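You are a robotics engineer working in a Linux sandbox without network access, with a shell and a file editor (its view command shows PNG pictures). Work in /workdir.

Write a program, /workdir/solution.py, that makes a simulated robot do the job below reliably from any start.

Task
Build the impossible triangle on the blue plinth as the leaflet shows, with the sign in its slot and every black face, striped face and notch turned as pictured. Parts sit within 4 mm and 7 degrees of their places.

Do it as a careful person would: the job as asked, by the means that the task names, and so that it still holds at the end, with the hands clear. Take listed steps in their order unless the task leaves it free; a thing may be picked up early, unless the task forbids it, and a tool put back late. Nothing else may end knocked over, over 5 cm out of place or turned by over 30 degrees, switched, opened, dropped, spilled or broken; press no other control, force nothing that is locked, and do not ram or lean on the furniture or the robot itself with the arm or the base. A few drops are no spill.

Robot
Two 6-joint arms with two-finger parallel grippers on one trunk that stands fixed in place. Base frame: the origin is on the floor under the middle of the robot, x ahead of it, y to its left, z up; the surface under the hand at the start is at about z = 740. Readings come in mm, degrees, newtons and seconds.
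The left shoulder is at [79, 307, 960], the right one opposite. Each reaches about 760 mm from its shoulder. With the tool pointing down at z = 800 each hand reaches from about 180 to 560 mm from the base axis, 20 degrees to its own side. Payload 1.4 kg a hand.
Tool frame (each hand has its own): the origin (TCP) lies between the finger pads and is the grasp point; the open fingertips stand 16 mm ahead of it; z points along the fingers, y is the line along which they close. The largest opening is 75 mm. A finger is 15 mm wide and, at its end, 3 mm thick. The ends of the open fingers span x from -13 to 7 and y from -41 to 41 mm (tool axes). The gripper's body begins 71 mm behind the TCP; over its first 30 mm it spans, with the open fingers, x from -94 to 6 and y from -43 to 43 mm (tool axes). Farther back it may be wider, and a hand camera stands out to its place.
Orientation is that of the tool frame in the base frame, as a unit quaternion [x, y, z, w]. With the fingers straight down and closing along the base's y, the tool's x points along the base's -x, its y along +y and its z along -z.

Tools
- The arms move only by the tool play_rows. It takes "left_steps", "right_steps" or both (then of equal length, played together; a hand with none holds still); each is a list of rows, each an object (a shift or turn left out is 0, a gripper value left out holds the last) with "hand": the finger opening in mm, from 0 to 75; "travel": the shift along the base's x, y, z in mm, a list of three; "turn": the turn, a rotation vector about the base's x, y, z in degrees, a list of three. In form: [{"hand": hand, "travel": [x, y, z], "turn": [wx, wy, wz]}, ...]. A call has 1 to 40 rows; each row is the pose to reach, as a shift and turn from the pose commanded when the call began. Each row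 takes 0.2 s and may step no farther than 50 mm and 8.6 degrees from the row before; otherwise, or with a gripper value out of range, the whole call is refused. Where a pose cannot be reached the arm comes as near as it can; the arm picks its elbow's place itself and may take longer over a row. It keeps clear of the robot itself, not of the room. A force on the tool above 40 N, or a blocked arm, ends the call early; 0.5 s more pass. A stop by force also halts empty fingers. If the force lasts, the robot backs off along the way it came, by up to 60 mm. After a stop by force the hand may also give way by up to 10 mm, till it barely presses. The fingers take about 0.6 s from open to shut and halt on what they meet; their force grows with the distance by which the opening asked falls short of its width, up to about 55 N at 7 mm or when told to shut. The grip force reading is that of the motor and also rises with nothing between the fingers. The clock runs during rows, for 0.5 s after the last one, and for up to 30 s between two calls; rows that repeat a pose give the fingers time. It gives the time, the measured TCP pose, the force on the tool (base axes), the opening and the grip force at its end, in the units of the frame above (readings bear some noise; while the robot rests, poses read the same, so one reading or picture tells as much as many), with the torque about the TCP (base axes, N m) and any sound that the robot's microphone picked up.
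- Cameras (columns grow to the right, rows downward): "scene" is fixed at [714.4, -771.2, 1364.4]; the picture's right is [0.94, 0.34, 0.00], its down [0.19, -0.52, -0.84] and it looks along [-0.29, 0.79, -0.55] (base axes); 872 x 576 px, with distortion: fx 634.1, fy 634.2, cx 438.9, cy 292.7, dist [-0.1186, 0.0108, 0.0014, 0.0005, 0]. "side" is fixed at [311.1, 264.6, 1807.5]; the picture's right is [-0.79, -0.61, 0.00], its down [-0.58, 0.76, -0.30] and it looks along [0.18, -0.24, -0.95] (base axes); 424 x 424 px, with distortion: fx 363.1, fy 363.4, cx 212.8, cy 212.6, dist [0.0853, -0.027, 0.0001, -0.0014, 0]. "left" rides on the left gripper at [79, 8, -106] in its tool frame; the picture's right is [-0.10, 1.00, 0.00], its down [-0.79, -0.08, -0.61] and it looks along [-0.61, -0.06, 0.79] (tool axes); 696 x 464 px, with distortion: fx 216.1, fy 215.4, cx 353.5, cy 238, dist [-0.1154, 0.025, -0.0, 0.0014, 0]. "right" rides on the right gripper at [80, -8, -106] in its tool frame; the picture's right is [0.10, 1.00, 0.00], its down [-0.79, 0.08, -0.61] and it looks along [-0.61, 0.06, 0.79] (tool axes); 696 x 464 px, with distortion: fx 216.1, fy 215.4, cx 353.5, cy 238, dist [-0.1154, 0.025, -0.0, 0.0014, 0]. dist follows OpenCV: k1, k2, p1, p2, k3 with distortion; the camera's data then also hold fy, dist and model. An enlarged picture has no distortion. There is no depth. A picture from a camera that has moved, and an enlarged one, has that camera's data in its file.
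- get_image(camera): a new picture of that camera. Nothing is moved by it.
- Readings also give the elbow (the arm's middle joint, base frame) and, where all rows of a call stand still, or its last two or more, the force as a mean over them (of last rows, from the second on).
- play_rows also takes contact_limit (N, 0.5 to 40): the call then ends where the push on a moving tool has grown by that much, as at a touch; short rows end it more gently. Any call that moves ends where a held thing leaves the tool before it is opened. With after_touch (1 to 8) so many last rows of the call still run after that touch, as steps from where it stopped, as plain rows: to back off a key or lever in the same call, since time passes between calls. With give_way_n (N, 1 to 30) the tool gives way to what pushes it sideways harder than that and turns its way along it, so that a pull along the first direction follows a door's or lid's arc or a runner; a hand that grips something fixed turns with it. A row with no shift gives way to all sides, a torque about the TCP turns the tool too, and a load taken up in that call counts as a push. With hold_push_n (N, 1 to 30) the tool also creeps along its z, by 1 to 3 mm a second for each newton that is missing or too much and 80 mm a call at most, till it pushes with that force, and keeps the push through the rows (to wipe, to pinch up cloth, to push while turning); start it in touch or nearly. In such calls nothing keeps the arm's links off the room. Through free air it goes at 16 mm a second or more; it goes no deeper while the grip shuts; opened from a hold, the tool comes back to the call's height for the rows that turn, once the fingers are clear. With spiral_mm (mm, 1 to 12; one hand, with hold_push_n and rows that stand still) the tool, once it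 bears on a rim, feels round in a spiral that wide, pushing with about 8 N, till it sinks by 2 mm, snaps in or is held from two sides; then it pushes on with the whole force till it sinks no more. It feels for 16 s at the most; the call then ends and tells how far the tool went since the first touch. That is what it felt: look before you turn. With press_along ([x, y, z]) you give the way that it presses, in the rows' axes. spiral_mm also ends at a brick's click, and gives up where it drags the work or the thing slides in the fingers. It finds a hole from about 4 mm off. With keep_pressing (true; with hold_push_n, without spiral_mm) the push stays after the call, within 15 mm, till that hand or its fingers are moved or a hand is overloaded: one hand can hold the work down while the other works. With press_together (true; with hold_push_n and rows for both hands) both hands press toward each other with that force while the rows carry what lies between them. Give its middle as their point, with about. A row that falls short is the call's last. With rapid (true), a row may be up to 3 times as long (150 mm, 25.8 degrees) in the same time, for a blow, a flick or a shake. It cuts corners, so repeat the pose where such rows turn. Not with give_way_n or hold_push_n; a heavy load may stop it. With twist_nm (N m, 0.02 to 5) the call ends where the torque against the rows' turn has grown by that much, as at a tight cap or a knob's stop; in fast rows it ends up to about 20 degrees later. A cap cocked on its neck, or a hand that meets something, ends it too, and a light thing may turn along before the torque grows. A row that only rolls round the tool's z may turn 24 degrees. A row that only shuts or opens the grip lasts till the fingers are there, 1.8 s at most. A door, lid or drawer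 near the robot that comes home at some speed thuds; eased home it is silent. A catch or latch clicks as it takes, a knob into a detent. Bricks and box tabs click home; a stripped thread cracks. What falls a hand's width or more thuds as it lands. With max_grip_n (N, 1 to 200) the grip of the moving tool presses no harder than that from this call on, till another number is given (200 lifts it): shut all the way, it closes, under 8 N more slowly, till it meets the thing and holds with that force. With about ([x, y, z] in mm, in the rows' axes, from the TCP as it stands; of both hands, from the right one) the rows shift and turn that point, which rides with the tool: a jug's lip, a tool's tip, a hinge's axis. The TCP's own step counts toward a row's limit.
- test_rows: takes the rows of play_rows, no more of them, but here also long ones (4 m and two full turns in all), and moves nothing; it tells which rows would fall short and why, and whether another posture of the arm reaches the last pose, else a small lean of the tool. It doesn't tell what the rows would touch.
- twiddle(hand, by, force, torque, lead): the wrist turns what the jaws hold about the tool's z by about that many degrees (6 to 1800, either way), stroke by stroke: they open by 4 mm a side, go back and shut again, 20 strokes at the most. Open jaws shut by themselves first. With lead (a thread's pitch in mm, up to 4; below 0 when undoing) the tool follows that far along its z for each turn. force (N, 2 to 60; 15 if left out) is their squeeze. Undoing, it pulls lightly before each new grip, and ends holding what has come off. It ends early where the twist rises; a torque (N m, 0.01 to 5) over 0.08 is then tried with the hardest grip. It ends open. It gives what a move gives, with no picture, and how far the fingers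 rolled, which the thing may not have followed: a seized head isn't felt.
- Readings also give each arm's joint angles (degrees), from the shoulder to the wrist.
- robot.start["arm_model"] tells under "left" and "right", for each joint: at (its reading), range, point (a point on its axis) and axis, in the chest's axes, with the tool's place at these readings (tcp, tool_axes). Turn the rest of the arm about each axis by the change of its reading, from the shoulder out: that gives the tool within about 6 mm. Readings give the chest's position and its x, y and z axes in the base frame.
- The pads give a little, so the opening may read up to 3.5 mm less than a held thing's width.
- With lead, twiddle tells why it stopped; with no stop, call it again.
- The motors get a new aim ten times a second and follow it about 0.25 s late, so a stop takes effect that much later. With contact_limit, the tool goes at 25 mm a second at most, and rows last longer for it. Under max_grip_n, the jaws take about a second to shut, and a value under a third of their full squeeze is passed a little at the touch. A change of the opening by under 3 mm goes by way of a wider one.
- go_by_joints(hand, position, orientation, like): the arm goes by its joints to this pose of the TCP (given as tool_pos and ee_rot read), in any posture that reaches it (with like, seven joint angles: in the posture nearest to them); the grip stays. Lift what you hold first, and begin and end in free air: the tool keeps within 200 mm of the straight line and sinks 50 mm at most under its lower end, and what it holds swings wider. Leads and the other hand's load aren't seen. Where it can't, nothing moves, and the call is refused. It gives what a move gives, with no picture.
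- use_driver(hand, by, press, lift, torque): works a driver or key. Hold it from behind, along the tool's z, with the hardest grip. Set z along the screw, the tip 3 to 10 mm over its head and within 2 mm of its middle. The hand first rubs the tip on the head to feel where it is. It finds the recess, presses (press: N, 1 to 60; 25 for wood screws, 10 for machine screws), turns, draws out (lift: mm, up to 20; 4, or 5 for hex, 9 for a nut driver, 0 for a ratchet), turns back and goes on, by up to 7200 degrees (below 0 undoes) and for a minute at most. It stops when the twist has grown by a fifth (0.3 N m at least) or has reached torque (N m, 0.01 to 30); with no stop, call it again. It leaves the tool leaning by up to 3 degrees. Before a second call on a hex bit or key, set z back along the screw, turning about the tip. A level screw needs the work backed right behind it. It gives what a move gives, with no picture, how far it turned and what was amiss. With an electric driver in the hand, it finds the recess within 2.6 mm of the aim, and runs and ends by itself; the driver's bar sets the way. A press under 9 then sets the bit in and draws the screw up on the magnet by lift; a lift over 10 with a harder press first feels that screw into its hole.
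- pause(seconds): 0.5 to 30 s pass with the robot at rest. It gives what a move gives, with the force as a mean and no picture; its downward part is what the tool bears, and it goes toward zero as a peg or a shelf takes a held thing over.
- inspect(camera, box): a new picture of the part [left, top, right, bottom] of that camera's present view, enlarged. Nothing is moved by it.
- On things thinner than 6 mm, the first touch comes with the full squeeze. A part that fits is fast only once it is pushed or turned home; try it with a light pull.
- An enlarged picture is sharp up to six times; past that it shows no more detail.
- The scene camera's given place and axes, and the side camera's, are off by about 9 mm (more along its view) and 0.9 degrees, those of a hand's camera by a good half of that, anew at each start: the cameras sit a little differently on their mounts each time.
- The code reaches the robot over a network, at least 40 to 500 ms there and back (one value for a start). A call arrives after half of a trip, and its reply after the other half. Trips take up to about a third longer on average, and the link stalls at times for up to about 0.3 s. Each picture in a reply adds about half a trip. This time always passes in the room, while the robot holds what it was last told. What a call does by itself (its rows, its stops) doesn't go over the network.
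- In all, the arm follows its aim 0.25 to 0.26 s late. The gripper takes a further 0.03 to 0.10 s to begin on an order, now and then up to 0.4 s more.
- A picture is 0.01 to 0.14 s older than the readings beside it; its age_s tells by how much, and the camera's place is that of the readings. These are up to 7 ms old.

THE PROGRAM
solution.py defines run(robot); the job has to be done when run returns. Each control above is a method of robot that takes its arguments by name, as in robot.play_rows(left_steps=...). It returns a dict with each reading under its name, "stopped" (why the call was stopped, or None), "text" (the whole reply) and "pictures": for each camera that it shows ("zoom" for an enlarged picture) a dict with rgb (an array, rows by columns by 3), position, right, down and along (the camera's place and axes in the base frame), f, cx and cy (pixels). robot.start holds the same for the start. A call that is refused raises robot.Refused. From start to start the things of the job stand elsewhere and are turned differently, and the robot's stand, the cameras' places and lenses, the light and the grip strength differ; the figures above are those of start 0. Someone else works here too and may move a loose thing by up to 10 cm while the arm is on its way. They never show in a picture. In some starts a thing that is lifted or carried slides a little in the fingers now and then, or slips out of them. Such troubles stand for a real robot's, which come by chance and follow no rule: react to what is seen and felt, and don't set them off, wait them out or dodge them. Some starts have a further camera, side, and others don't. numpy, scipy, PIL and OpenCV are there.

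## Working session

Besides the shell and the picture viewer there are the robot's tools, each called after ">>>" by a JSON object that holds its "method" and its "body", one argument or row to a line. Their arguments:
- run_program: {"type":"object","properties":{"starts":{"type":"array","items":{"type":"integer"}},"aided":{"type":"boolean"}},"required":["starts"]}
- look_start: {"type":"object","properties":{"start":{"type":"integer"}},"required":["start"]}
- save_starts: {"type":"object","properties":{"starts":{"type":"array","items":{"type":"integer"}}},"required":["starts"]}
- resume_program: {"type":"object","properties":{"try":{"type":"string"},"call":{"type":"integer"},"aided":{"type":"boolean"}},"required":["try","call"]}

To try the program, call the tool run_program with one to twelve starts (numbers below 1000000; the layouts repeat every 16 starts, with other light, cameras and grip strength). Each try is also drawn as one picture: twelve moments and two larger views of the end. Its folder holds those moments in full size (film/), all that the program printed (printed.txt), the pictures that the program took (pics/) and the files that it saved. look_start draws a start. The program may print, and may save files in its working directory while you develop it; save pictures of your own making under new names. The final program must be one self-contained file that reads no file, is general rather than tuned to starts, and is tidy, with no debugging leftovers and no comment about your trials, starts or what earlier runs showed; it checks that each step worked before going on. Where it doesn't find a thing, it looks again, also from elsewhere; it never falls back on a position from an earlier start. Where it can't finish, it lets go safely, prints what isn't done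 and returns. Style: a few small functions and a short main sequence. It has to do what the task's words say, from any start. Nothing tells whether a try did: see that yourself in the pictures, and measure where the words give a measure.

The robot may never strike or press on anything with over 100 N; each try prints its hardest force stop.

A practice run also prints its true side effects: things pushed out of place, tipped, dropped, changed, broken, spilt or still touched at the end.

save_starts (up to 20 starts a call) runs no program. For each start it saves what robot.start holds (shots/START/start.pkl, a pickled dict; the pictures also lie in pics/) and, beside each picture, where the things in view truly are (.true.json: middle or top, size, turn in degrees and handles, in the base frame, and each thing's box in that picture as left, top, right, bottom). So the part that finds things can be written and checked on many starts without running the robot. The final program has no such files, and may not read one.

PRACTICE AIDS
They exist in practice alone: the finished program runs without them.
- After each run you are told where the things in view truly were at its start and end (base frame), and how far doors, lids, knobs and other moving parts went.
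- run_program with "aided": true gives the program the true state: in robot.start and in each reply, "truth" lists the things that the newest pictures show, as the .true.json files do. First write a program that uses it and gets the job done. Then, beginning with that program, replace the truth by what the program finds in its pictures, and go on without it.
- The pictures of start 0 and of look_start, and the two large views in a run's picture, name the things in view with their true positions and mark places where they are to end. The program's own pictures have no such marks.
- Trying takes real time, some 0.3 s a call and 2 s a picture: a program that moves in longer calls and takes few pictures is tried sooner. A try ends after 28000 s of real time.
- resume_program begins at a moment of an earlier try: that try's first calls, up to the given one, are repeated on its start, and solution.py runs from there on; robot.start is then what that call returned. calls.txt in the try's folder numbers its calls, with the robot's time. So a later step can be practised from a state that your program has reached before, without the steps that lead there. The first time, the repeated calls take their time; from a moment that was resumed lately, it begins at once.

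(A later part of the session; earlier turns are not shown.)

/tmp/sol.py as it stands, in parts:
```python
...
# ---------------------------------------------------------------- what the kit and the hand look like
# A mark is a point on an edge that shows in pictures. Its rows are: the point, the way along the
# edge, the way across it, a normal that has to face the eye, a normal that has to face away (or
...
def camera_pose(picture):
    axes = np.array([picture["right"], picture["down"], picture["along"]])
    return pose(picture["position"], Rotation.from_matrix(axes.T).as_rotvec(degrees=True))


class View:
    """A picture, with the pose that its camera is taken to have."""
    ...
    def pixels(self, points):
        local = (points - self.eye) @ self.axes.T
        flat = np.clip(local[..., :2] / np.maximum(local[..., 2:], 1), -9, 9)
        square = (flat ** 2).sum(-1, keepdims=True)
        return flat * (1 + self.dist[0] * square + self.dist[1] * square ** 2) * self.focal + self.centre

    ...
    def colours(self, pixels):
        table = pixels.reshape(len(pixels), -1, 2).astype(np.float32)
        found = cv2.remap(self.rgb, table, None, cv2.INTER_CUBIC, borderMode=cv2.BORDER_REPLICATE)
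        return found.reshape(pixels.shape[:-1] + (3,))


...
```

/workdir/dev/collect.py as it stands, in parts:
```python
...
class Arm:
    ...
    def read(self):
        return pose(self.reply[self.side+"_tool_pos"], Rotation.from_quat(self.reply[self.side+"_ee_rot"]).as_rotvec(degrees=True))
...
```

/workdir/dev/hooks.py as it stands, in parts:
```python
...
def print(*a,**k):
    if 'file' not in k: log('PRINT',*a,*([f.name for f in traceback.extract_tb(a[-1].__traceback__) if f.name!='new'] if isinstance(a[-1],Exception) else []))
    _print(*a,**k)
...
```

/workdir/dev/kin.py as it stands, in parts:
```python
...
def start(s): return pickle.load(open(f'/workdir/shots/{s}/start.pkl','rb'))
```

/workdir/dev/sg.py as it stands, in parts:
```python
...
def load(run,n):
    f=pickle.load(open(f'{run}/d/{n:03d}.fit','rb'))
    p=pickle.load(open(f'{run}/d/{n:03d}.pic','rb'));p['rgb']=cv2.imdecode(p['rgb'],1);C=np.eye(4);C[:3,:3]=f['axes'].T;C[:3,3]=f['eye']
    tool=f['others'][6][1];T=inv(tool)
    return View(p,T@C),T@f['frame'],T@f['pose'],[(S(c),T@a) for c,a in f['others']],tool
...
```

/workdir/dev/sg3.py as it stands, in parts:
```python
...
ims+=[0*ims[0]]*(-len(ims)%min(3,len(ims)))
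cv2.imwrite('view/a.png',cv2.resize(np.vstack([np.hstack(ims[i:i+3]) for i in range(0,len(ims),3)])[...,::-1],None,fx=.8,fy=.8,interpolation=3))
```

```bash
cd /workdir && python3 - <<'E'
import glob,re,numpy as np
n=0
for f in sorted(glob.glob('runs/*/log.txt')):
    if int(f[5:8])<15: continue
    n+=1;prev=''
    L=open(f).read().split('\n')
    for i,l in enumerate(L):
        m=re.search(r' fit (\d+) (\d+) (\d+) (\S+) \[(.*)\]',l)
        if m and int(m[1])>420 and float(m[4])>.6:
            v=np.array(m[5].replace('-',' -').split(),float)
            if np.hypot(*v[:2])>30: print(f[5:-8],re.sub(' +',' ',l)[:90],'|',[re.sub(' +',' ',x)[12:50] for x in L[i+1:i+8] if ' fit ' not in x][:1])
print(n)
E
grep -h 'Trouble' runs/0[2-4]*/printed.txt | cut -c1-70 | sort | uniq -c | sort -rn | head -30; python3 -c "
import json;d=json.load(open('shots/10/pics/000_scene.true.json'));d=d if isinstance(d,list) else d['things'];print([t['name'] for t in d])"
```

```text
017_start16  18 c12 p9 fit 654 111 121 0.92 [-34.6 -14.6 -3.5 -0.8 2.2 -2.4] | ['ident 0 69 31/31 -38/38']
017_start16  167 c108 p61 fit 1582 290 331 0.88 [25.4 20.7 -4.9 3.8 -1.4 0.2] | ['3 steer 5 [ 1.0 -1.2 1.4 0.0 -0.1 0.0]']
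017_start16  642 c417 p235 fit 590 112 177 0.63 [-24.3 -33.7 2.3 0.1 0.3 -0.2] | ['35 any holder [ 550 -216 764] 153 188 ']
017_start16  654 c421 p238 fit 590 135 137 0.99 [-33.9 -7.9 -4.5 0.5 0.7 -0.2] | ['39 ident 0 69 9/31 -38/38']
017_start18  16 c12 p9 fit 654 149 158 0.94 [34.7 -2.5 5.6 -1.2 -2.2 1.7] | ['ident 0 69 38/38 -32/38']
017_start18  322 c222 p128 fit 1192 280 293 0.96 [ 40.7 -23.0 -2.0 -3.1 -0.1 -0.3] | ['29 ident 0 69 2/38 -38/38']
017_start23  59 c31 p19 fit 754 276 278 0.99 [34.0 9.7 24.2 1.4 -5.9 -0.3] | ['steer 6 [ 1.3 0.6 5.2 0.1 -0.4 0.1] la']
017_start23  63 c33 p20 fit 754 224 224 1.00 [-27.5 -13.1 -29.8 -1.4 4.4 0.1] | ['steer 6 [ 1.3 0.6 5.2 0.1 -0.4 0.1] la']
017_start23  223 c140 p79 fit 1370 162 176 0.92 [-31.6 -5.4 -5.0 2.1 5.2 2.4] | ['0 steer 5 [-1.0 -2.7 2.5 -0.7 0.5 -1.1']
017_start23  242 c151 p85 fit 1332 122 136 0.90 [38.6 7.3 -8.7 -1.4 -7.0 -1.3] | ['6 steer 6 [ 2.4 0.9 4.7 1.4 -0.7 1.8] ']
017_start23  275 c173 p98 fit 1158 256 295 0.87 [-33.2 -4.0 0.8 1.1 5.7 1.0] | ['9 steer 5 [-2.1 -2.9 2.1 -0.6 0.5 -1.0']
017_start23  294 c184 p104 fit 1544 253 288 0.88 [30.5 5.2 -4.6 -1.2 -5.4 -1.9] | ['06 steer 6 [ 0.6 0.6 0.5 0.0 -0.0 0.2]']
017_start25  7 c8 p6 fit 654 132 214 0.62 [-46.5 6.1 0.4 -0.0 -0.0 -0.1] | [' holder [ 510 344 764] 186 213 0.87 [5']
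017_start25  7 c11 p9 fit 654 105 167 0.63 [-12.1 -43.1 -0.8 0.1 -0.2 0.1] | ['y holder [ 462 -200 764] 157 213 0.74 ']
017_start28  7 c8 p6 fit 654 163 232 0.70 [-43.9 17.7 1.5 -0.0 0.0 0.0] | [' holder [ 414 -360 764] 204 223 0.91 [']
017_start28  164 c88 p52 fit 1120 312 319 0.98 [-16.5 -31.0 2.5 -2.4 -0.3 0.3] | [' steer 5 [ 0.6 -1.5 5.2 -0.6 0.0 0.0] ']
017_start28  195 c104 p59 fit 1660 328 365 0.90 [18.3 32.2 1.9 3.1 -0.3 -0.3] | ['0 steer 5 [ 1.3 0.2 2.9 0.0 -0.2 -0.0]']
017_start28  268 c146 p83 fit 1332 131 134 0.98 [-12.9 -29.8 4.3 -1.9 -0.9 1.1] | ['4 steer 6 [ 0.6 0.4 3.6 -0.5 0.0 0.4] ']
017_start28  368 c205 p117 fit 1024 203 207 0.98 [16.0 25.4 1.1 2.0 -0.1 -0.2] | ['18 steer 5 [-1.8 -0.3 -4.2 0.1 0.7 -0.']
017_start28  389 c216 p123 fit 1756 260 293 0.89 [-16.2 -25.8 3.7 -2.2 0.1 0.1] | ['24 steer 6 [ 2.8 -0.9 2.4 -0.4 -0.7 0.']
017_start28  633 c352 p198 fit 812 255 258 0.99 [15.7 27.9 -4.0 3.0 0.4 -0.3] | ['99 steer 5 [ 0.5 3.4 2.6 -0.1 -0.4 0.1']
017_start28  653 c363 p204 fit 2392 405 460 0.88 [-18.3 -32.2 3.3 -3.5 -0.5 0.3] | ['05 steer 6 [ 0.4 -0.3 3.4 -0.3 0.5 0.3']
019_start33  18 c12 p9 fit 654 111 120 0.93 [-32.1 1.2 -2.0 1.1 1.0 0.1] | ['ident 0 69 37/37 -29/33 -106/128 -64/8']
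019_start35  454 c286 p163 fit 1968 249 267 0.93 [-11.2 32.0 2.1 4.0 0.7 -0.2] | ['65 steer 6 [ 2.0 1.6 5.2 0.8 -0.2 -0.2']
019_start35  636 c397 p221 fit 2392 262 304 0.86 [-18.1 25.2 2.6 3.3 0.6 0.8] | ['23 steer 6 [ 1.6 -0.3 3.1 0.4 -0.4 -0.']
019_start35  691 c432 p241 fit 2614 330 393 0.84 [-11.8 31.4 9.2 3.9 -0.5 0.6] | ['43 steer 6 [ 1.8 -0.4 2.5 0.2 -0.1 -0.']
019_start38  8 c12 p10 fit 654 133 214 0.62 [-31.6 25.6 -1.7 -0.1 -0.2 -0.1] | ['ny holder [ 470 -240 764] 185 221 0.84']
019_start38  735 c382 p216 fit 2614 302 381 0.79 [-25.5 17.7 2.5 1.8 1.2 -0.4] | ['17 steer 6 [ 0.5 -1.2 5.9 0.5 -0.4 -0.']
019_start39  21 c14 p11 fit 654 142 153 0.93 [15.4 29.8 0.8 4.4 -0.6 0.3] | ['ident 0 69 -8/40 -38/38 76/112 28/64']
019_start39  30 c18 p13 fit 654 164 183 0.90 [ 49.7 -46.9 -20.9 -1.0 6.5 3.6] | ['ident 0 69 38/38 -28/30 -100/104 -56/5']
019_start39  56 c32 p21 fit 754 258 258 1.00 [45.1 31.8 20.8 2.1 -2.7 -0.8] | ['steer 6 [-0.7 -3.1 4.0 -0.0 -0.5 -0.2]']
019_start39  235 c155 p91 fit 1414 295 351 0.84 [30.3 -2.7 -1.7 1.0 0.6 -0.7] | ['2 ident 0 69 0/40 -58/58 -108/112 -60/']
019_start39  266 c170 p99 fit 1332 120 132 0.91 [ 3.4 38.4 14.1 5.2 5.6 0.5] | ['01 steer 6 [ 0.5 -2.4 4.9 -0.6 -0.5 -0']
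019_start39  328 c215 p123 fit 1226 105 108 0.97 [ 1.8 30.7 3.6 2.9 0.6 -0.1] | ['24 steer 5 [-2.2 -0.2 3.7 0.3 -0.0 -0.']
019_start39  381 c254 p145 fit 1014 142 146 0.97 [-32.6 0.4 -5.6 2.4 6.2 -0.5] | ['46 steer 5 [-0.2 -2.3 1.9 -0.7 0.5 -0.']
019_start39  556 c374 p211 fit 990 181 191 0.95 [-7.9 29.3 2.0 1.9 0.8 -2.4] | ['12 steer 5 [ 0.2 -0.0 3.6 -0.2 -0.5 -0']
019_start39  607 c409 p231 fit 768 216 218 0.99 [-2.1 35.1 8.2 2.9 2.4 -2.6] | ['32 steer 5 [-1.7 0.1 0.7 -0.9 0.2 0.0]']
019_start39  624 c420 p237 fit 2614 204 252 0.81 [ 16.2 -25.6 13.6 -3.2 -3.1 2.5] | ['39 steer 6 [-0.6 0.3 1.2 0.3 0.1 0.2] ']
019_start40  7 c10 p8 fit 654 198 210 0.94 [ 39.2 -25.6 1.8 -0.1 -0.1 -0.1] | ['y holder [ 558 352 764] 198 210 0.94 [']
019_start40  141 c87 p51 fit 1120 321 337 0.95 [ -2.7 -31.6 0.4 -5.5 1.0 0.3] | [' steer 5 [-0.1 -0.0 2.9 -0.3 -0.4 0.0]']
019_start40  169 c103 p58 fit 1660 340 362 0.94 [ 5.8 33.0 2.8 5.6 -1.8 -0.1] | ['9 steer 5 [ 0.4 -0.8 4.8 0.2 -0.6 -0.2']
019_start40  528 c341 p190 fit 2392 407 489 0.83 [ -4.4 -33.9 -0.2 -5.7 0.6 -0.1] | ['91 steer 6 [ 0.2 -0.8 4.6 -0.5 0.5 0.3']
019_start45  146 c66 p42 fit 1660 289 457 0.63 [-11.6 -44.9 0.8 -0.0 -0.2 0.0] | [' any holder [ 470 320 764] 343 359 0.9']
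019_start45  192 c86 p54 fit 1660 288 456 0.63 [-11.6 -44.9 0.7 0.0 -0.1 0.0] | [' any holder [ 470 320 764] 344 359 0.9']
019_start46  257 c132 p79 fit 1558 231 356 0.65 [36.7 3.2 4.6 -0.8 -1.0 -1.3] | ['0 ident 0 69 2/38 -38/38 -109/113 -61/']
019_start46  448 c229 p135 fit 980 261 296 0.88 [ 42.6 -17.9 -4.2 -0.3 1.7 2.2] | ['36 ident 0 69 -30/30 -38/38 -121/125 -']
019_start46  460 c233 p137 fit 1544 317 381 0.83 [50.1 -8.0 5.6 -1.8 -1.3 1.3] | ['38 steer 5 [ 1.6 3.7 1.7 -0.1 -0.2 0.2']
019_start46  496 c251 p145 fit 1448 82 101 0.81 [-25.4 16.1 5.2 2.0 1.5 -0.3] | ['47 steer 5 [ 1.1 0.3 2.9 0.1 -0.4 -0.1']
019_start46  800 c416 p236 fit 2392 399 516 0.77 [ 25.2 -16.6 4.2 -2.0 -1.8 0.4] | ['37 steer 6 [-0.3 1.7 0.1 -0.0 -0.6 0.9']
021_start1005  7 c9 p7 fit 654 134 186 0.72 [-10.0 -45.3 2.7 0.1 0.0 0.1] | [' holder [ 470 304 764] 185 195 0.95 [4']
021_start1005  37 c19 p14 fit 654 138 149 0.93 [ 8.0 -40.4 -6.9 -4.4 2.3 -0.5] | ['ident 35 69 -122/128 -76/80 35/39 -34/']
021_start1014  7 c8 p6 fit 654 129 176 0.73 [-32.3 -32.7 -0.3 0.1 -0.0 0.2] | [' holder [ 470 -240 764] 160 210 0.76 [']
021_start1014  7 c11 p9 fit 654 120 182 0.66 [-42.6 -18.2 -0.5 0.1 0.1 0.1] | ['y holder [ 462 368 764] 162 190 0.85 [']
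021_start2005  7 c10 p8 fit 654 102 163 0.63 [-37.0 -27.9 -0.9 0.1 -0.1 0.0] | ['y holder [ 558 336 764] 182 200 0.91 [']
021_start2007  612 c404 p225 fit 768 139 139 1.00 [-13.4 29.3 9.7 2.1 1.5 -1.9] | ['26 steer 5 [ 2.3 -1.5 2.3 -0.5 0.0 0.1']
021_start3003  8 c8 p6 fit 654 113 165 0.68 [-46.9 6.0 -4.3 -0.0 0.3 -0.0] | [' holder [ 398 -240 764] 167 184 0.91 [']
021_start3004  7 c10 p8 fit 654 128 207 0.62 [-45.1 11.5 -0.4 -0.0 -0.0 0.0] | ['y holder [ 566 368 764] 198 215 0.92 [']
021_start3004  7 c10 p8 fit 654 159 212 0.75 [-11.6 -45.1 -1.8 0.0 -0.0 0.0] | ['y holder [ 566 368 764] 198 215 0.92 [']
021_start4015  8 c8 p6 fit 654 76 113 0.67 [-19.0 -42.3 0.2 0.0 -0.1 -0.0] | [' holder [ 502 -264 764] 133 175 0.76 [']
022_start2007  73 c39 p23 fit 754 180 180 1.00 [-41.9 -21.7 -39.0 -2.7 5.7 0.2] | ['steer 6 [ 1.3 0.6 3.3 -0.1 -0.4 -0.1] ']
022_start2007  237 c147 p84 fit 1174 317 325 0.98 [-77.3 -30.8 0.2 -1.0 -1.5 2.8] | ['6 steer 6 [ 2.1 -2.7 4.2 -0.3 -0.2 0.0']
022_start2007  270 c171 p98 fit 1226 158 185 0.85 [35.7 27.7 1.2 2.5 0.6 -0.9] | ['9 steer 5 [ 0.0 -0.7 3.6 0.1 0.0 -0.3]']
022_start2007  286 c182 p104 fit 1386 137 150 0.91 [-26.9 -27.7 -2.5 -2.0 -2.2 2.0] | ['05 steer 6 [ 3.2 -2.1 4.1 0.9 -0.4 1.7']
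022_start2007  341 c217 p124 fit 1598 297 327 0.91 [-17.6 -24.7 -7.4 -1.1 -5.2 1.9] | ['25 steer 6 [ 2.8 -1.3 2.7 1.2 -0.5 1.5']
022_start2007  440 c283 p162 fit 2022 199 244 0.82 [-35.5 -1.3 -4.8 4.1 5.6 2.6] | ['63 steer 6 [-0.2 -3.1 4.7 -1.2 -0.4 -1']
022_start2007  473 c304 p174 fit 1202 178 189 0.94 [-32.2 -9.8 4.3 -1.0 -1.3 -9.5] | ['75 steer 5 [ 1.8 3.4 3.6 -0.3 -0.6 -0.']
022_start2007  490 c315 p180 fit 2234 287 365 0.79 [ 24.8 -20.2 2.6 -2.1 -1.7 9.2] | ['81 steer 6 [ 0.9 4.5 1.9 1.2 0.3 -0.2]']
022_start2007  649 c413 p235 fit 590 194 202 0.96 [ 89.3 -21.7 3.1 -1.2 -0.6 -7.4] | ['37 steer 6 [-0.7 -1.3 0.2 0.3 0.1 -0.1']
022_start2007  687 c434 p246 fit 768 134 139 0.96 [33.8 -6.7 4.4 -1.3 -1.3 -5.5] | ['48 steer 5 [-1.6 -2.2 1.0 -0.1 -0.1 -0']
022_start2007  706 c447 p253 fit 2446 188 213 0.88 [-25.1 16.9 -7.5 2.1 1.0 6.3] | ['54 steer 6 [-0.0 -1.4 4.5 0.8 1.5 -0.9']
022_start35  105 c59 p35 fit 1660 369 421 0.88 [-9.0 61.3 0.1 -0.6 0.3 -0.9] | [' steer 5 [ 2.4 3.9 -0.2 0.8 0.3 0.1] l']
022_start35  124 c70 p41 fit 952 228 228 1.00 [ 7.3 -32.6 9.2 -3.5 -1.5 0.9] | [' steer 6 [-0.6 0.2 6.7 -0.0 -0.4 1.0] ']
022_start35  187 c110 p62 fit 1438 192 308 0.62 [ 7.8 64.4 -1.1 3.3 0.9 -9.1] | ['4 steer 5 [ 2.4 -1.1 1.8 0.0 -0.4 0.1]']
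022_start35  211 c125 p70 fit 1174 181 193 0.94 [ 58.3 -32.0 5.4 -1.0 -1.7 6.9] | ['1 steer 6 [-0.5 -2.0 6.5 0.0 -0.1 1.0]']
022_start35  264 c158 p87 fit 1226 144 154 0.94 [-30.0 43.8 4.9 3.5 1.1 -6.5] | ['8 steer 5 [ 4.0 2.2 2.8 0.1 -0.4 -0.1]']
022_start35  282 c169 p93 fit 1386 169 193 0.88 [ 37.4 -36.3 2.4 -2.2 -1.5 6.6] | ['5 steer 6 [-1.0 1.0 2.5 -0.1 -0.1 0.3]']
022_start35  318 c193 p107 fit 1014 113 117 0.97 [-28.1 36.2 -4.9 1.8 0.4 -7.1] | ['09 steer 5 [ 2.0 1.5 -0.7 0.1 -0.2 0.4']
022_start35  347 c213 p119 fit 1414 222 363 0.61 [-15.2 44.0 0.1 0.1 -0.0 -0.0] | ['19 any holder [ 462 -352 764] 355 367 ']
022_start35  361 c218 p123 fit 1598 216 233 0.93 [ 7.8 30.8 6.8 -2.7 -0.4 -1.5] | ['25 steer 6 [ 3.5 0.0 3.5 -0.3 -0.6 0.5']
022_start35  400 c246 p139 fit 1810 399 442 0.90 [-37.0 11.4 -0.6 -1.5 0.6 17.2] | ['41 steer 5 [ 0.3 -0.7 0.2 0.0 -0.1 0.2']
022_start35  452 c277 p154 fit 1810 315 334 0.94 [-20.5 23.3 3.4 -1.5 -0.5 10.9] | ['56 steer 6 [ 0.2 -3.1 2.1 -0.5 -0.5 -0']
022_start35  516 c318 p177 fit 2022 267 303 0.88 [-21.3 46.8 3.3 4.0 0.2 9.7] | ['79 steer 6 [-0.1 -2.8 0.2 -0.2 0.2 -0.']
022_start35  586 c364 p201 fit 1202 277 289 0.96 [ 83.0 -76.1 0.2 -3.6 -0.0 -9.5] | ['02 steer 5 [ 2.3 -1.9 0.5 -0.7 -0.4 0.']
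022_start35  605 c375 p207 fit 2234 276 312 0.88 [-44.7 66.0 4.2 4.1 -0.5 10.4] | ['09 steer 6 [ 1.5 0.6 3.9 0.5 -0.2 0.2]']
022_start35  684 c416 p232 fit 2446 307 367 0.84 [-6.2 34.1 5.0 5.0 0.4 -0.2] | ['33 steer 5 [ 1.4 0.7 2.6 0.3 0.1 0.1] ']
022_start35  731 c443 p245 fit 2446 269 342 0.79 [-52.1 42.1 4.4 2.9 0.7 -7.3] | ['47 steer 6 [ 2.2 -0.3 -1.0 -0.1 0.1 0.']
022_start35  764 c465 p258 fit 768 196 218 0.90 [ 17.4 -25.4 -6.7 -4.3 0.3 7.7] | ['59 steer 5 [ 2.7 -1.8 1.2 -0.4 -0.1 -0']
022_start5010  144 c66 p39 fit 952 230 230 1.00 [ -1.3 -60.0 2.7 -0.8 -0.9 14.9] | [' steer 6 [ 3.6 1.4 1.9 -0.1 -0.3 0.3] ']
022_start5010  229 c111 p63 fit 1438 277 333 0.83 [ 28.6 9.8 -0.6 -0.4 0.0 -10.9] | ['4 steer 5 [ 1.6 -2.6 4.7 -0.4 -0.8 -0.']
022_start5010  581 c285 p162 fit 2022 209 226 0.92 [-43.2 -21.1 3.2 2.8 -0.6 8.1] | ['64 steer 6 [-0.4 -0.7 0.2 -0.2 0.2 -0.']
022_start5010  624 c309 p176 fit 2234 328 385 0.85 [-21.8 -58.2 -1.8 -0.1 0.1 0.1] | ['78 steer 5 [ 2.4 1.3 2.7 0.1 -0.3 -0.1']
022_start5010  788 c384 p218 fit 2446 309 381 0.81 [-36.5 88.2 5.6 2.1 -0.3 -0.1] | ['20 steer 5 [ 0.7 0.0 3.0 0.2 -0.5 -0.2']
022_start5010  848 c413 p232 fit 2446 327 415 0.79 [-22.0 27.8 2.1 2.1 0.3 0.8] | ['34 steer 6 [ 1.5 -0.3 4.8 0.3 -0.6 -0.']
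022_start5010  890 c434 p244 fit 768 189 221 0.86 [ 17.7 -28.6 -7.9 -2.7 0.7 -0.3] | ['45 steer 5 [ 0.5 -2.1 1.2 -0.4 -0.2 0.']
022_start6000  156 c88 p47 fit 1660 347 396 0.88 [ 7.3 -49.9 -1.7 0.7 0.1 -10.4] | [' steer 5 [-0.2 1.7 3.6 0.4 -0.3 -0.1] ']
022_start6000  286 c166 p91 fit 1438 369 391 0.94 [ 6.0 29.6 -1.5 1.2 -0.1 0.4] | ['2 steer 5 [ 0.1 1.4 2.2 -0.0 -0.2 -0.3']
022_start6000  304 c177 p97 fit 1174 242 251 0.96 [-10.7 -36.3 6.4 -2.1 0.2 -0.2] | ['9 steer 6 [ 0.5 2.0 1.2 0.1 -0.2 0.4] ']
022_start6000  356 c212 p117 fit 1386 116 145 0.80 [-10.9 -31.3 3.1 -0.7 0.4 -0.4] | ['19 steer 6 [ 1.0 0.0 4.4 -0.1 -0.3 0.2']
022_start6000  393 c236 p131 fit 1014 254 269 0.94 [14.0 34.7 -2.0 2.0 -1.6 0.9] | ['32 steer 5 [ 0.4 0.2 1.6 0.0 -0.1 -0.4']
022_start6000  412 c247 p137 fit 1598 249 279 0.89 [-14.5 -33.2 5.9 -1.8 1.1 -1.0] | ['39 steer 6 [ 1.4 0.8 4.1 -0.1 -0.4 0.2']
022_start6000  447 c271 p151 fit 802 231 236 0.98 [ 9.6 36.6 -1.6 1.2 -0.3 1.3] | ['52 steer 5 [-1.0 2.5 0.9 0.7 -0.3 0.0]']
022_start6000  519 c314 p175 fit 2022 251 286 0.88 [10.7 30.0 1.8 0.6 -1.3 -0.9] | ['76 steer 6 [ 2.4 1.1 3.5 0.4 -0.4 -0.5']
022_start6000  551 c334 p187 fit 1202 262 292 0.90 [73.2 10.6 -4.2 -0.7 1.7 9.1] | ['89 steer 5 [-3.7 2.4 0.8 0.3 0.0 0.3] ']
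022_start6000  807 c484 p274 fit 2446 272 355 0.77 [-25.6 16.1 3.1 -0.2 -0.7 -3.2] | ['76 steer 6 [ 1.3 1.0 0.7 0.3 0.1 0.2] ']
022_start6004  45 c20 p13 fit 1612 176 189 0.93 [-24.5 41.7 0.9 -0.2 0.0 0.0] | ['steer 5 [ 1.7 -2.6 5.5 -0.4 -0.8 -0.1]']
022_start6004  99 c51 p28 fit 754 191 191 1.00 [ 35.9 -65.0 -0.0 -0.4 -1.7 -18.5] | [' steer 6 [-2.3 1.2 2.0 -0.0 -0.1 0.1] ']
022_start6004  137 c75 p42 fit 1414 140 160 0.88 [-38.0 38.7 1.3 -0.5 1.1 9.2] | [' steer 5 [ 1.7 -1.3 3.5 0.0 -0.8 0.4] ']
022_start6004  187 c103 p55 fit 952 238 238 1.00 [ 28.3 -17.4 3.2 0.1 -0.8 -9.4] | ['7 steer 6 [-1.4 -1.8 0.6 0.0 0.0 -0.2]']
022_start6004  222 c127 p69 fit 1174 326 334 0.98 [ 40.2 -71.3 -2.3 0.0 0.2 0.1] | ['1 steer 5 [-1.5 0.5 1.0 -0.2 -0.1 -0.1']
022_start6004  256 c145 p77 fit 1438 263 287 0.92 [-58.0 36.3 -1.7 -0.2 0.6 9.0] | ['8 steer 5 [ 1.8 -1.1 4.1 -0.1 -0.5 0.2']
022_start6004  274 c156 p83 fit 1174 235 242 0.97 [ 55.0 -44.9 0.6 1.0 -1.0 -8.8] | ['5 steer 6 [-0.3 -2.3 1.0 -0.1 -0.3 -0.']
022_start6004  414 c227 p122 fit 1386 169 181 0.93 [ 0.4 -76.1 1.1 -0.4 -0.0 -1.3] | ['23 steer 6 [ 1.1 1.4 4.3 0.1 -0.7 0.4]']
022_start6004  579 c329 p184 fit 1414 147 153 0.96 [-34.6 -22.8 -3.5 0.5 1.4 1.3] | ['85 steer 5 [ 1.1 -3.0 4.8 -0.3 -1.0 -0']
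022_start6004  598 c340 p190 fit 2022 183 221 0.83 [ 4.1 -37.3 3.9 -0.2 -1.8 6.3] | ['92 steer 6 [ 3.1 2.0 3.1 0.4 -0.6 -0.0']
022_start6004  803 c465 p262 fit 768 202 224 0.90 [54.3 45.5 -2.4 1.2 1.9 0.1] | ['63 steer 5 [-0.8 -3.1 0.3 -0.9 -0.1 -0']
022_start6004  825 c478 p269 fit 2446 208 279 0.75 [-19.2 -35.8 2.1 -0.7 -1.8 -0.3] | ['70 steer 6 [-0.3 -0.8 0.7 0.2 -0.2 -0.']
022_start6006  7 c8 p6 fit 654 120 167 0.72 [-31.9 -34.6 -0.9 0.0 -0.1 -0.1] | [' holder [ 462 -240 764] 161 200 0.81 [']
022_start6006  7 c11 p9 fit 654 132 207 0.64 [-18.2 43.0 1.0 0.0 0.1 -0.0] | ['y holder [ 454 368 764] 174 202 0.86 [']
022_start6006  111 c54 p32 fit 1612 135 170 0.79 [-49.1 35.7 -0.1 0.6 -0.1 -10.4] | [' steer 5 [ 1.6 0.5 -0.7 -0.0 0.0 0.2] ']
022_start6013  9 c10 p8 fit 654 141 233 0.61 [-46.7 13.6 -2.5 -0.0 0.2 0.1] | ['y holder [ 478 304 764] 199 206 0.97 [']
022_start6013  188 c105 p62 fit 1414 369 374 0.99 [ 23.5 55.9 0.9 1.4 2.8 14.7] | ['3 steer 5 [-1.1 2.9 3.6 0.4 -0.9 0.6] ']
022_start6013  222 c125 p71 fit 1414 235 305 0.77 [45.4 25.5 -5.9 -1.5 -0.5 2.3] | ['3 steer 5 [-3.3 -2.5 1.2 0.0 0.2 -0.0]']
< truncated lines 123-159 >
...dent 35 69 -122/128 -78/80 42/42 -43']
029_start10  7 c10 p8 fit 654 106 157 0.68 [-38.6 27.3 1.4 0.9 0.0 0.2] | ['y 654 [ 502.0 312.0 764.0] 186 213 0.8']
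029_start10  7 c10 p8 fit 654 124 188 0.66 [-26.0 -37.4 -3.5 0.5 0.2 0.1] | ['y 654 [ 502.0 312.0 764.0] 186 213 0.8']
029_start10  426 c196 p101 fit 1478 183 302 0.61 [-36.4 -28.6 6.7 -0.3 -0.3 0.1] | ['01 any 1478 [ 474.0 -200.0 764.0] 278 ']
029_start10  448 c204 p106 fit 1502 225 286 0.79 [ 43.3 20.3 14.7 8.2 -16.4 -1.1] | ['07 ident 35 69 110/120 58/72 -43/43 -4']
029_start10  536 c236 p128 fit 1502 220 279 0.79 [ 36.3 20.8 11.7 8.2 -14.1 -0.7] | ['29 ident 35 69 102/128 48/80 -35/37 -4']
029_start12  7 c8 p6 fit 654 129 205 0.63 [-11.7 -44.6 -1.1 0.0 0.0 -0.0] | [' 654 [ 574.0 344.0 764.0] 211 213 0.99']
029_start12  7 c10 p8 fit 654 76 91 0.84 [ 42.8 -19.8 -2.1 -0.3 0.4 -0.1] | ['y 654 [ 382.0 -356.0 764.0] 76 91 0.84']
029_start13  7 c8 p6 fit 654 126 200 0.63 [-14.5 -44.4 -0.6 -0.0 0.1 -0.0] | [' 654 [ 530.0 -220.0 764.0] 191 201 0.9']
029_start5  7 c12 p10 fit 654 119 189 0.63 [-26.7 37.7 2.8 -0.1 -0.2 0.0] | ['ny 654 [ 462.0 336.0 764.0] 177 188 0.']
029_start5  7 c12 p10 fit 654 133 198 0.67 [-37.4 -27.5 2.8 -0.0 -0.1 0.1] | ['ny 654 [ 462.0 336.0 764.0] 177 188 0.']
029_start9  102 c54 p32 fit 476 9 14 0.64 [-15.1 28.6 -7.3 -7.2 8.5 -1.7] | []
030_start100  8 c10 p8 fit 654 140 216 0.65 [-23.2 -38.5 -0.8 -0.1 -0.1 -0.1] | ['y 654 [ 442.0 220.0 764.0] 180 228 0.7']
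030_start101  8 c8 p6 fit 654 135 213 0.63 [-27.9 36.6 1.2 -0.4 -0.1 -0.1] | [' 654 [ 554.0 324.0 764.0] 194 200 0.97']
030_start101  8 c10 p8 fit 654 72 118 0.61 [-20.2 -42.2 2.2 0.1 -0.3 0.1] | ['y 654 [ 422.0 -268.0 764.0] 123 125 0.']
030_start102  7 c10 p8 fit 654 111 176 0.63 [-18.4 42.8 -3.5 -0.6 -0.7 -0.2] | ['y 654 [ 486.0 356.0 764.0] 197 200 0.9']
030_start103  608 c303 p167 fit 2102 189 230 0.82 [-26.7 18.2 -5.6 4.3 4.8 0.6] | ['68 steer 6 [-1.1 -2.3 6.7 -0.7 -0.3 -0']
030_start103  741 c377 p207 fit 1022 213 258 0.83 [ 26.4 -15.1 3.9 -3.1 -5.5 -0.6] | ['08 steer 5 [ 2.2 0.8 4.0 0.2 -0.4 0.9]']
030_start104  7 c10 p8 fit 654 135 213 0.63 [-39.7 23.9 0.1 -0.1 -0.0 -0.1] | ['y 654 [ 546.0 300.0 764.0] 171 220 0.7']
030_start104  163 c93 p55 fit 1190 315 325 0.97 [-11.1 -31.9 -0.1 -5.7 1.1 0.4] | [' steer 5 [ 0.1 -1.6 6.5 -0.7 -0.6 0.2]']
030_start104  193 c109 p62 fit 1740 381 410 0.93 [14.0 28.8 3.3 5.7 -2.1 -0.3] | ['3 steer 5 [ 1.0 0.2 6.5 0.1 -0.2 0.0] ']
030_start104  603 c309 p168 fit 1056 278 296 0.94 [12.9 39.1 -1.2 6.0 -1.3 -0.0] | ['69 steer 5 [ 0.4 -1.0 2.9 0.3 -0.2 -0.']
030_start104  822 c444 p242 fit 2558 397 479 0.83 [-11.4 -34.5 0.4 -6.0 0.8 -0.3] | ['43 steer 6 [ 0.8 0.0 7.3 0.4 -0.5 0.4]']
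030_start105  7 c8 p6 fit 654 150 211 0.71 [-45.8 7.6 -0.9 -0.0 -0.1 -0.1] | [' 654 [ 530.0 344.0 764.0] 201 210 0.96']
030_start105  625 c374 p210 fit 590 135 199 0.68 [ 9.0 -35.2 -22.1 2.0 1.9 -1.5] | ['10 any 590 [ 430.0 -144.0 764.0] 135 1']
030_start105  1312 c527 p324 fit 590 213 213 1.00 [ 13.6 -39.6 0.5 0.1 0.0 1.6] | ['325 ident 35 69 -110/128 -66/80 -3/35 ']
030_start105  2158 c741 p487 fit 590 124 199 0.62 [-44.4 11.1 -0.7 -0.2 -0.2 -0.1] | ['487 any 590 [ 482.0 -284.0 764.0] 192 ']
030_start105  2158 c741 p487 fit 590 124 199 0.62 [-11.3 -45.8 1.0 -0.2 0.1 -0.0] | ['487 any 590 [ 482.0 -284.0 764.0] 192 ']
030_start106  7 c8 p6 fit 654 144 214 0.67 [-38.7 25.2 1.8 -0.1 -0.0 -0.1] | [' 654 [ 482.0 300.0 764.0] 173 217 0.80']
030_start107  8 c8 p6 fit 654 140 212 0.66 [-16.2 37.7 7.7 -0.6 -0.0 -0.1] | [' 654 [ 434.0 320.0 764.0] 175 208 0.84']
030_start107  568 c345 p190 fit 590 122 192 0.64 [-14.7 40.7 4.7 -0.2 0.1 -0.0] | ['90 any 590 [ 442.0 324.0 764.0] 165 19']
030_start107  732 c392 p214 fit 2558 398 497 0.80 [ -5.7 -33.2 5.9 -2.0 0.5 -5.5] | ['15 steer 6 [ 3.0 1.5 0.6 -0.6 -0.3 0.3']
030_start108  7 c10 p8 fit 654 129 206 0.63 [-44.6 11.4 -0.9 0.0 -0.1 0.1] | ['y 654 [ 570.0 360.0 764.0] 196 215 0.9']
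030_start108  407 c268 p149 fit 1012 198 242 0.82 [ 7.9 -32.2 -15.7 -1.0 -0.5 0.3] | ['49 any 1012 [ 414.0 -212.0 764.0] 198 ']
030_start109  505 c284 p157 fit 2102 235 271 0.87 [ 31.4 -16.3 3.9 -0.8 -6.6 -1.6] | ['58 steer 6 [ 3.3 1.6 5.0 0.3 -1.6 -1.4']
030_start109  539 c304 p169 fit 1250 122 125 0.98 [-35.8 17.0 -1.0 1.7 6.8 1.4] | ['70 steer 5 [-0.9 2.3 6.0 0.6 -0.2 0.3]']
030_start109  559 c315 p175 fit 2330 262 325 0.81 [ 32.9 -17.5 8.6 -1.7 -6.9 -1.3] | ['76 steer 6 [ 0.4 1.9 2.1 0.3 -1.1 -0.9']
030_start109  715 c407 p223 fit 590 134 213 0.63 [-16.6 -43.5 0.8 0.4 0.2 0.1] | ['23 any 590 [ 526.0 -228.0 764.0] 203 2']
030_start109  715 c409 p225 fit 590 124 192 0.65 [-11.9 -45.6 1.1 -0.2 0.2 0.0] | ['25 any 590 [ 466.0 312.0 764.0] 213 21']
030_start110  7 c8 p6 fit 654 125 200 0.62 [-40.8 -22.5 -2.7 0.1 0.1 -0.0] | [' 654 [ 438.0 -320.0 764.0] 191 200 0.9']
031_start105  7 c8 p6 fit 654 150 211 0.71 [-46.0 7.2 -0.5 -0.1 -0.0 -0.1] | [' 654 [ 530.0 344.0 764.0] 201 210 0.96']
031_start105  7 c8 p6 fit 654 122 201 0.61 [ -6.2 -44.2 -1.7 0.1 -0.0 -0.1] | [' 654 [ 530.0 344.0 764.0] 201 210 0.96']
031_start105  652 c393 p219 fit 590 125 199 0.63 [-45.7 10.8 0.7 -0.0 0.1 -0.0] | ['19 any 590 [ 482.0 -284.0 764.0] 176 1']
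031_start114  7 c8 p6 fit 654 134 196 0.68 [-45.9 8.7 0.4 -0.0 0.0 -0.0] | [' 654 [ 422.0 240.0 764.0] 187 195 0.96']
031_start114  7 c10 p8 fit 654 74 117 0.63 [-44.5 -14.6 0.9 -0.0 -0.1 -0.0] | ['y 654 [ 538.0 -312.0 764.0] 124 157 0.']
031_start114  594 c406 p227 fit 590 105 158 0.66 [-44.0 -14.4 -0.7 0.3 -0.2 0.1] | ['27 any 590 [ 522.0 -304.0 764.0] 180 1']
031_start114  718 c465 p267 fit 590 134 213 0.63 [-46.2 7.4 2.1 -0.2 -0.1 -0.1] | ['67 any 590 [ 422.0 244.0 764.0] 213 21']
031_start114  1057 c535 p316 fit 590 134 213 0.63 [-15.5 44.1 -0.9 0.0 0.1 -0.0] | ['316 any 590 [ 502.0 -320.0 764.0] 212 ']
031_start115  10 c8 p6 fit 654 129 213 0.61 [-44.6 -14.7 -0.1 0.2 0.3 -0.1] | ['y 654 [ 434.0 -288.0 764.0] 186 212 0.']
031_start115  10 c12 p10 fit 654 139 202 0.69 [-18.2 -42.5 -3.9 0.2 -0.1 0.0] | ['any 654 [ 406.0 296.0 764.0] 191 205 0']
031_start115  578 c221 p145 fit 1740 211 303 0.70 [-43.3 17.3 0.2 -0.0 -0.0 -0.0] | ['45 any 1740 [ 406.0 176.0 764.0] 331 4']
031_start116  8 c10 p8 fit 654 147 208 0.71 [-23.5 -40.2 0.5 0.1 -0.0 0.1] | ['y 654 [ 434.0 256.0 764.0] 194 208 0.9']
034_start117  568 c348 p202 fit 456 8 8 1.00 [ 9.6 35.6 -20.4 -4.6 -10.1 -4.8] | ['02 any 456 [ 345.5 -176.5 756.0] 67 81']
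034_start117  604 c350 p203 fit 456 86 141 0.61 [29.2 16.2 2.9 2.8 -5.8 1.3] | ['04 steer 5 [-0.1 -1.3 5.9 -0.4 -0.2 0.']
034_start117  643 c370 p218 fit 828 174 188 0.93 [-40.2 -1.9 -11.1 -2.2 5.6 1.2] | ['19 ident 35 69 -124/130 -82/82 -5/37 -']
034_start117  737 c388 p230 fit 456 62 86 0.72 [43.1 10.5 4.4 1.5 -1.8 -0.8] | ['32 steer 5 [-0.5 -1.9 4.3 -0.1 -0.3 0.']
034_start117  826 c418 p243 fit 784 153 153 1.00 [-15.5 -47.6 -9.2 -0.6 -1.4 -2.4] | ['44 steer 6 [-1.3 1.7 0.7 0.3 -0.7 0.2]']
034_start117  880 c452 p261 fit 2330 278 311 0.89 [-21.6 27.0 0.7 1.3 2.1 1.2] | ['62 steer 6 [ 1.9 -0.1 7.9 0.8 -0.4 -0.']
034_start117  943 c496 p284 fit 828 125 141 0.89 [-47.6 -19.3 -6.5 -3.0 4.3 2.2] | ['86 steer 5 [ 1.7 0.9 5.7 0.0 -0.5 0.3]']
034_start117  964 c511 p292 fit 2558 408 510 0.80 [35.1 11.3 11.1 2.0 -3.4 -0.6] | ['93 steer 6 [ 2.3 -3.1 -1.1 -0.3 0.4 0.']
034_start117  1002 c535 p306 fit 784 230 233 0.99 [ 18.6 -25.1 -2.9 -0.5 -1.6 -1.1] | ['307 steer 5 [ 2.1 -2.0 2.0 -0.1 -0.7 -']
034_start117  1064 c577 p329 fit 2558 264 333 0.79 [-26.2 32.9 -1.1 0.7 2.0 1.3] | ['330 steer 6 [-0.1 -1.4 5.2 0.5 -0.1 0.']
034_start118  7 c8 p6 fit 654 148 229 0.65 [-19.9 41.2 0.8 -0.2 -0.0 -0.0] | [' 654 [ 486.0 348.0 764.0] 211 217 0.97']
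034_start124  7 c10 p8 fit 654 130 207 0.63 [-44.2 11.3 -1.0 -0.0 -0.1 0.0] | ['y 654 [ 566.0 364.0 764.0] 197 214 0.9']
034_start124  96 c48 p30 fit 1478 206 318 0.65 [-17.6 -43.7 -0.5 -0.1 0.3 0.0] | ['any 1478 [ 466.0 -320.0 764.0] 343 365']
034_start124  96 c50 p32 fit 1740 298 457 0.65 [-11.7 -45.2 -0.2 0.0 0.0 0.1] | ['any 1740 [ 546.0 360.0 764.0] 401 463 ']
034_start124  114 c58 p38 fit 1740 219 297 0.74 [-45.8 8.9 -1.4 0.0 -0.1 -0.0] | [' any 1740 [ 526.0 352.0 764.0] 330 420']
034_start124  192 c86 p53 fit 1740 280 342 0.82 [ 53.4 -15.8 -0.3 0.2 0.3 -3.4] | [' ident 35 69 115/129 23/129 -33/43 -37']
034_start124  344 c157 p94 fit 952 246 261 0.94 [ 35.0 -11.4 5.5 0.2 -1.6 -3.2] | ['5 steer 6 [ 2.4 -0.7 5.6 -0.2 -0.7 -0.']
034_start124  622 c341 p196 fit 1240 114 123 0.93 [-47.6 7.9 -4.0 0.2 4.1 2.8] | ['97 steer 5 [-2.1 -0.4 3.1 0.1 -0.0 0.1']
034_start125  7 c16 p14 fit 654 118 190 0.62 [-46.2 10.3 3.4 -0.0 0.3 -0.1] | ['ny 654 [ 454.0 -236.0 764.0] 158 185 0']
034_start125  7 c16 p14 fit 654 119 192 0.62 [-11.2 -46.0 2.8 -0.1 0.1 0.0] | ['ny 654 [ 454.0 -236.0 764.0] 158 185 0']
034_start125  40 c22 p17 fit 654 130 141 0.92 [ 8.8 -40.9 -7.7 -4.2 2.3 -0.5] | ['ident 35 69 -122/128 -76/80 34/40 -43/']
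034_start125  594 c339 p195 fit 590 208 209 1.00 [86.6 2.8 4.4 0.1 -2.5 -4.1] | ['96 ident 35 69 -62/70 -89/99 -9/45 -50']
034_start125  770 c385 p219 fit 1250 227 243 0.93 [ -1.1 -34.5 -17.7 -3.4 1.6 2.0] | ['21 steer 6 [-0.3 1.9 2.7 0.0 -0.3 0.0]']
034_start125  981 c495 p282 fit 1022 168 182 0.92 [ 31.0 -19.6 -4.5 -0.3 1.9 -3.7] | ['83 steer 5 [-2.6 -1.0 3.2 0.2 -0.3 -0.']
034_start125  998 c506 p288 fit 2558 213 291 0.73 [-33.7 18.9 3.2 -0.3 -1.8 3.5] | ['289 steer 6 [ 2.3 2.8 3.1 0.6 -1.7 -1.']
034_start125  1122 c579 p328 fit 2558 139 173 0.80 [-37.7 7.6 -0.4 -0.6 -1.3 4.2] | ['329 steer 6 [-0.5 0.4 -7.2 0.1 0.0 0.5']
034_start127  426 c259 p143 fit 1056 264 271 0.97 [24.1 23.0 -3.2 2.6 -2.5 0.9] | ['44 steer 5 [ 1.9 -3.2 2.4 -0.3 -0.7 -0']
034_start127  445 c270 p149 fit 1874 341 379 0.90 [-23.1 -20.9 7.2 -2.5 2.6 -0.9] | ['51 steer 6 [ 2.4 -0.0 3.4 -0.3 -0.4 -0']
034_start8004  7 c10 p8 fit 654 124 192 0.65 [-40.3 23.5 -0.2 -0.0 0.0 -0.0] | ['y 654 [ 470.0 252.0 764.0] 171 188 0.9']
034_start8004  752 c283 p175 fit 1478 198 327 0.61 [-31.2 34.9 0.9 0.1 0.5 -0.1] | ['75 any 1478 [ 446.0 -324.0 764.0] 321 ']
036_start8004  223 c52 p32 fit 1740 253 396 0.64 [-23.0 -40.6 -0.4 -0.0 -0.1 -0.0] | [' any 1740 [ 478.0 268.0 764.0] 328 355']
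039_start115  88 c12 p10 fit 654 139 202 0.69 [-18.1 -42.5 -4.2 0.4 0.0 0.1] | ['any 654 [ 402.0 296.0 764.0] 190 205 0']
041_start129  7 c8 p6 fit 654 150 211 0.71 [-34.8 29.6 3.1 -0.3 -0.2 -0.1] | [' 654 [ 546.0 244.0 764.0] 202 211 0.96']
041_start129  7 c8 p6 fit 654 127 201 0.63 [-32.3 -33.4 -0.1 -0.0 -0.0 -0.0] | [' 654 [ 546.0 244.0 764.0] 202 211 0.96']
041_start129  7 c12 p10 fit 654 107 161 0.66 [30.3 36.1 9.2 -6.5 -0.2 0.8] | ['ny 654 [ 470.0 -252.0 764.0] 107 161 0']
041_start135  315 c117 p71 fit 476 8 13 0.62 [20.2 29.7 39.0 -2.8 0.7 0.2] | []
041_start135  676 c192 p119 fit 476 138 142 0.97 [-15.0 26.8 -0.7 2.4 -0.3 1.7] | ['21 steer 3 [ 0.1 -1.4 2.1 -0.2 -0.2 -0']
041_start135  801 c231 p143 fit 1676 150 233 0.64 [-29.0 -35.1 0.3 0.2 -0.1 0.1] | ['43 any 1676 [ 366.0 -160.0 764.0] 227 ']
041_start135  813 c237 p148 fit 1676 306 376 0.81 [61.9 -0.3 -8.4 1.0 0.2 2.7] | ['49 ident 35 69 -110/110 -63/63 41/41 -']
041_start135  1050 c288 p186 fit 476 55 76 0.72 [ 34.3 -10.8 -32.3 0.8 -1.5 2.3] | ['186 any 476 [ 516.9 180.1 756.0] 55 76']
041_start135  1166 c312 p205 fit 476 37 44 0.84 [11.9 34.9 28.7 2.9 -0.4 2.3] | ['205 any 476 [ 658.3 260.8 756.0] 37 44']
041_start135  1223 c314 p206 fit 1676 252 314 0.80 [ 52.8 -13.6 6.5 -3.0 -2.6 3.8] | ['208 steer 5 [ 2.2 -1.1 5.2 -0.6 -0.2 0']
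041_start135  1242 c327 p213 fit 754 237 237 1.00 [-44.3 12.8 -5.8 2.1 0.7 -2.2] | ['215 steer 6 [ 3.5 -0.5 4.3 -0.2 -0.5 0']
041_start136  157 c64 p38 fit 1502 215 316 0.68 [ 9.7 32.0 7.8 4.6 -0.4 -0.0] | []
041_start136  179 c72 p42 fit 754 251 251 1.00 [ -3.5 -34.7 6.3 -4.0 0.7 0.0] | []
041_start136  185 c75 p44 fit 1502 258 324 0.80 [ 1.0 30.4 -1.7 3.9 -1.0 0.3] | []
041_start136  380 c129 p81 fit 754 207 207 1.00 [-21.6 -47.0 -17.0 -8.2 4.1 -0.6] | ['3 steer 6 [ 2.4 -2.2 3.1 -0.2 -0.2 0.1']
041_start138  722 c218 p122 fit 1502 208 258 0.81 [-41.6 11.3 -1.6 -0.2 0.5 2.3] | ['23 ident 35 69 58/128 16/80 -43/43 -49']
042_start138  79 c12 p10 fit 654 124 201 0.62 [-27.6 -37.8 -0.6 -0.1 0.1 0.0] | ['any 654 [ 494.0 316.0 764.0] 166 193 0']
043_start135  71 c13 p10 fit 654 168 194 0.87 [14.7 30.3 1.5 4.4 -0.6 0.1] | ['ident 35 69 110/128 60/80 11/39 -39/43']
043_start135  87 c24 p18 fit 654 106 168 0.63 [-27.3 -38.3 0.9 -0.1 0.1 -0.0] | ['any 654 [ 366.0 -216.0 764.0] 178 200 ']
043_start135  108 c30 p21 fit 654 101 123 0.82 [-39.7 -2.2 -11.7 0.2 7.1 0.2] | [' ident 35 69 -106/128 -64/80 37/37 -43']
043_start135  123 c39 p27 fit 476 11 11 1.00 [ 31.9 -11.7 -42.2 5.7 -0.4 2.4] | []
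043_start135  279 c80 p56 fit 1676 311 380 0.82 [58.7 -3.4 -8.7 0.9 0.2 2.7] | [' ident 35 69 -111/111 -63/63 41/41 -37']
043_start135  340 c94 p66 fit 754 270 271 1.00 [-30.4 -6.4 2.4 -0.6 -1.5 -2.7] | []
043_start135  436 c125 p85 fit 1676 261 337 0.77 [56.9 4.1 -9.0 0.9 0.4 2.7] | ['6 ident 35 69 -111/125 -71/77 31/43 -3']
043_start135  484 c138 p94 fit 754 246 246 1.00 [-30.3 -11.6 2.5 -0.2 -1.5 -2.5] | []
104
     59 Trouble: fake drop
     26 Trouble: no hand can bring the sign to its place
     20 Trouble: blind
     18 Trouble: the fallen part is not where it was
     18 Trouble: no hand can bring the socket cube to its place
     15 Trouble: the plain cube is not as it should be
     14 Trouble: the holder is not where it was
     10 Trouble: the plinth is not where it was
     10 Trouble: no notched cube is to be seen
      9 Trouble: the parts in sight are not those of the kit
      9 Trouble: the left arm was stopped: out of reach
      8 Trouble: no sign is to be seen
      8 Trouble: no plain cube is to be seen
      5 Trouble: the socket cube is not as it should be
      4 Trouble: the sign does not go in
      3 Trouble: the right hand does not get to its place
      3 Trouble: something is in the way of the right hand
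      3 Trouble: no hand gets at the socket cube
      2 Trouble: the right arm was stopped: stopped in row 10 (right hand): th
      2 Trouble: the right arm does not reach far enough
      2 Trouble: the cubes in sight are not those of the kit
      2 Trouble: something is in the way of the left hand
      1 Trouble: the right arm was stopped: stopped in row 9 (right hand): the
      1 Trouble: the right arm was stopped: stopped in row 16 (right hand): th
      1 Trouble: the right arm was stopped: out of reach
      1 Trouble: the left hand does not get to its place
      1 Trouble: the left arm was stopped: stopped in row 9 (left hand): the h
      1 Trouble: the left arm was stopped: stopped in row 11 (left hand): the 
      1 Trouble: no hand can bring the notched cube to its place
['plinth', 'plain cube', 'socket cube', 'plain cube', 'plain cube', 'plain cube', 'plain cube', 'plain cube', 'socket cube', 'notched cube', 'title sign', 'cube holder', 'sign holder']
```

```bash
cd /workdir && python3 - <<'E'
import pickle,sys
exec(open('/tmp/sol.py').read())
ims=[]
for n in range(16):
    st=pickle.load(open(f'shots/{n}/start.pkl','rb'));p=st['pictures'].get('side') or st['pictures']['scene']
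    v=View(p,camera_pose(p))
    g=np.stack(np.meshgrid(np.arange(300,940,3.),np.arange(480,-480,-3.),745),-1)[:,:,0]
    im=v.colours(v.pixels(g)).clip(0,255).astype('u1')[...,::-1].copy();cv2.putText(im,str(n),(3,15),0,.5,(0,0,255),1);ims.append(im)
ims+=[ims[0]*0]*2
cv2.imwrite('view/a.png',np.vstack([np.hstack(ims[i:i+6]) for i in(0,6,12)]))
E
```

```text
(no output)
```

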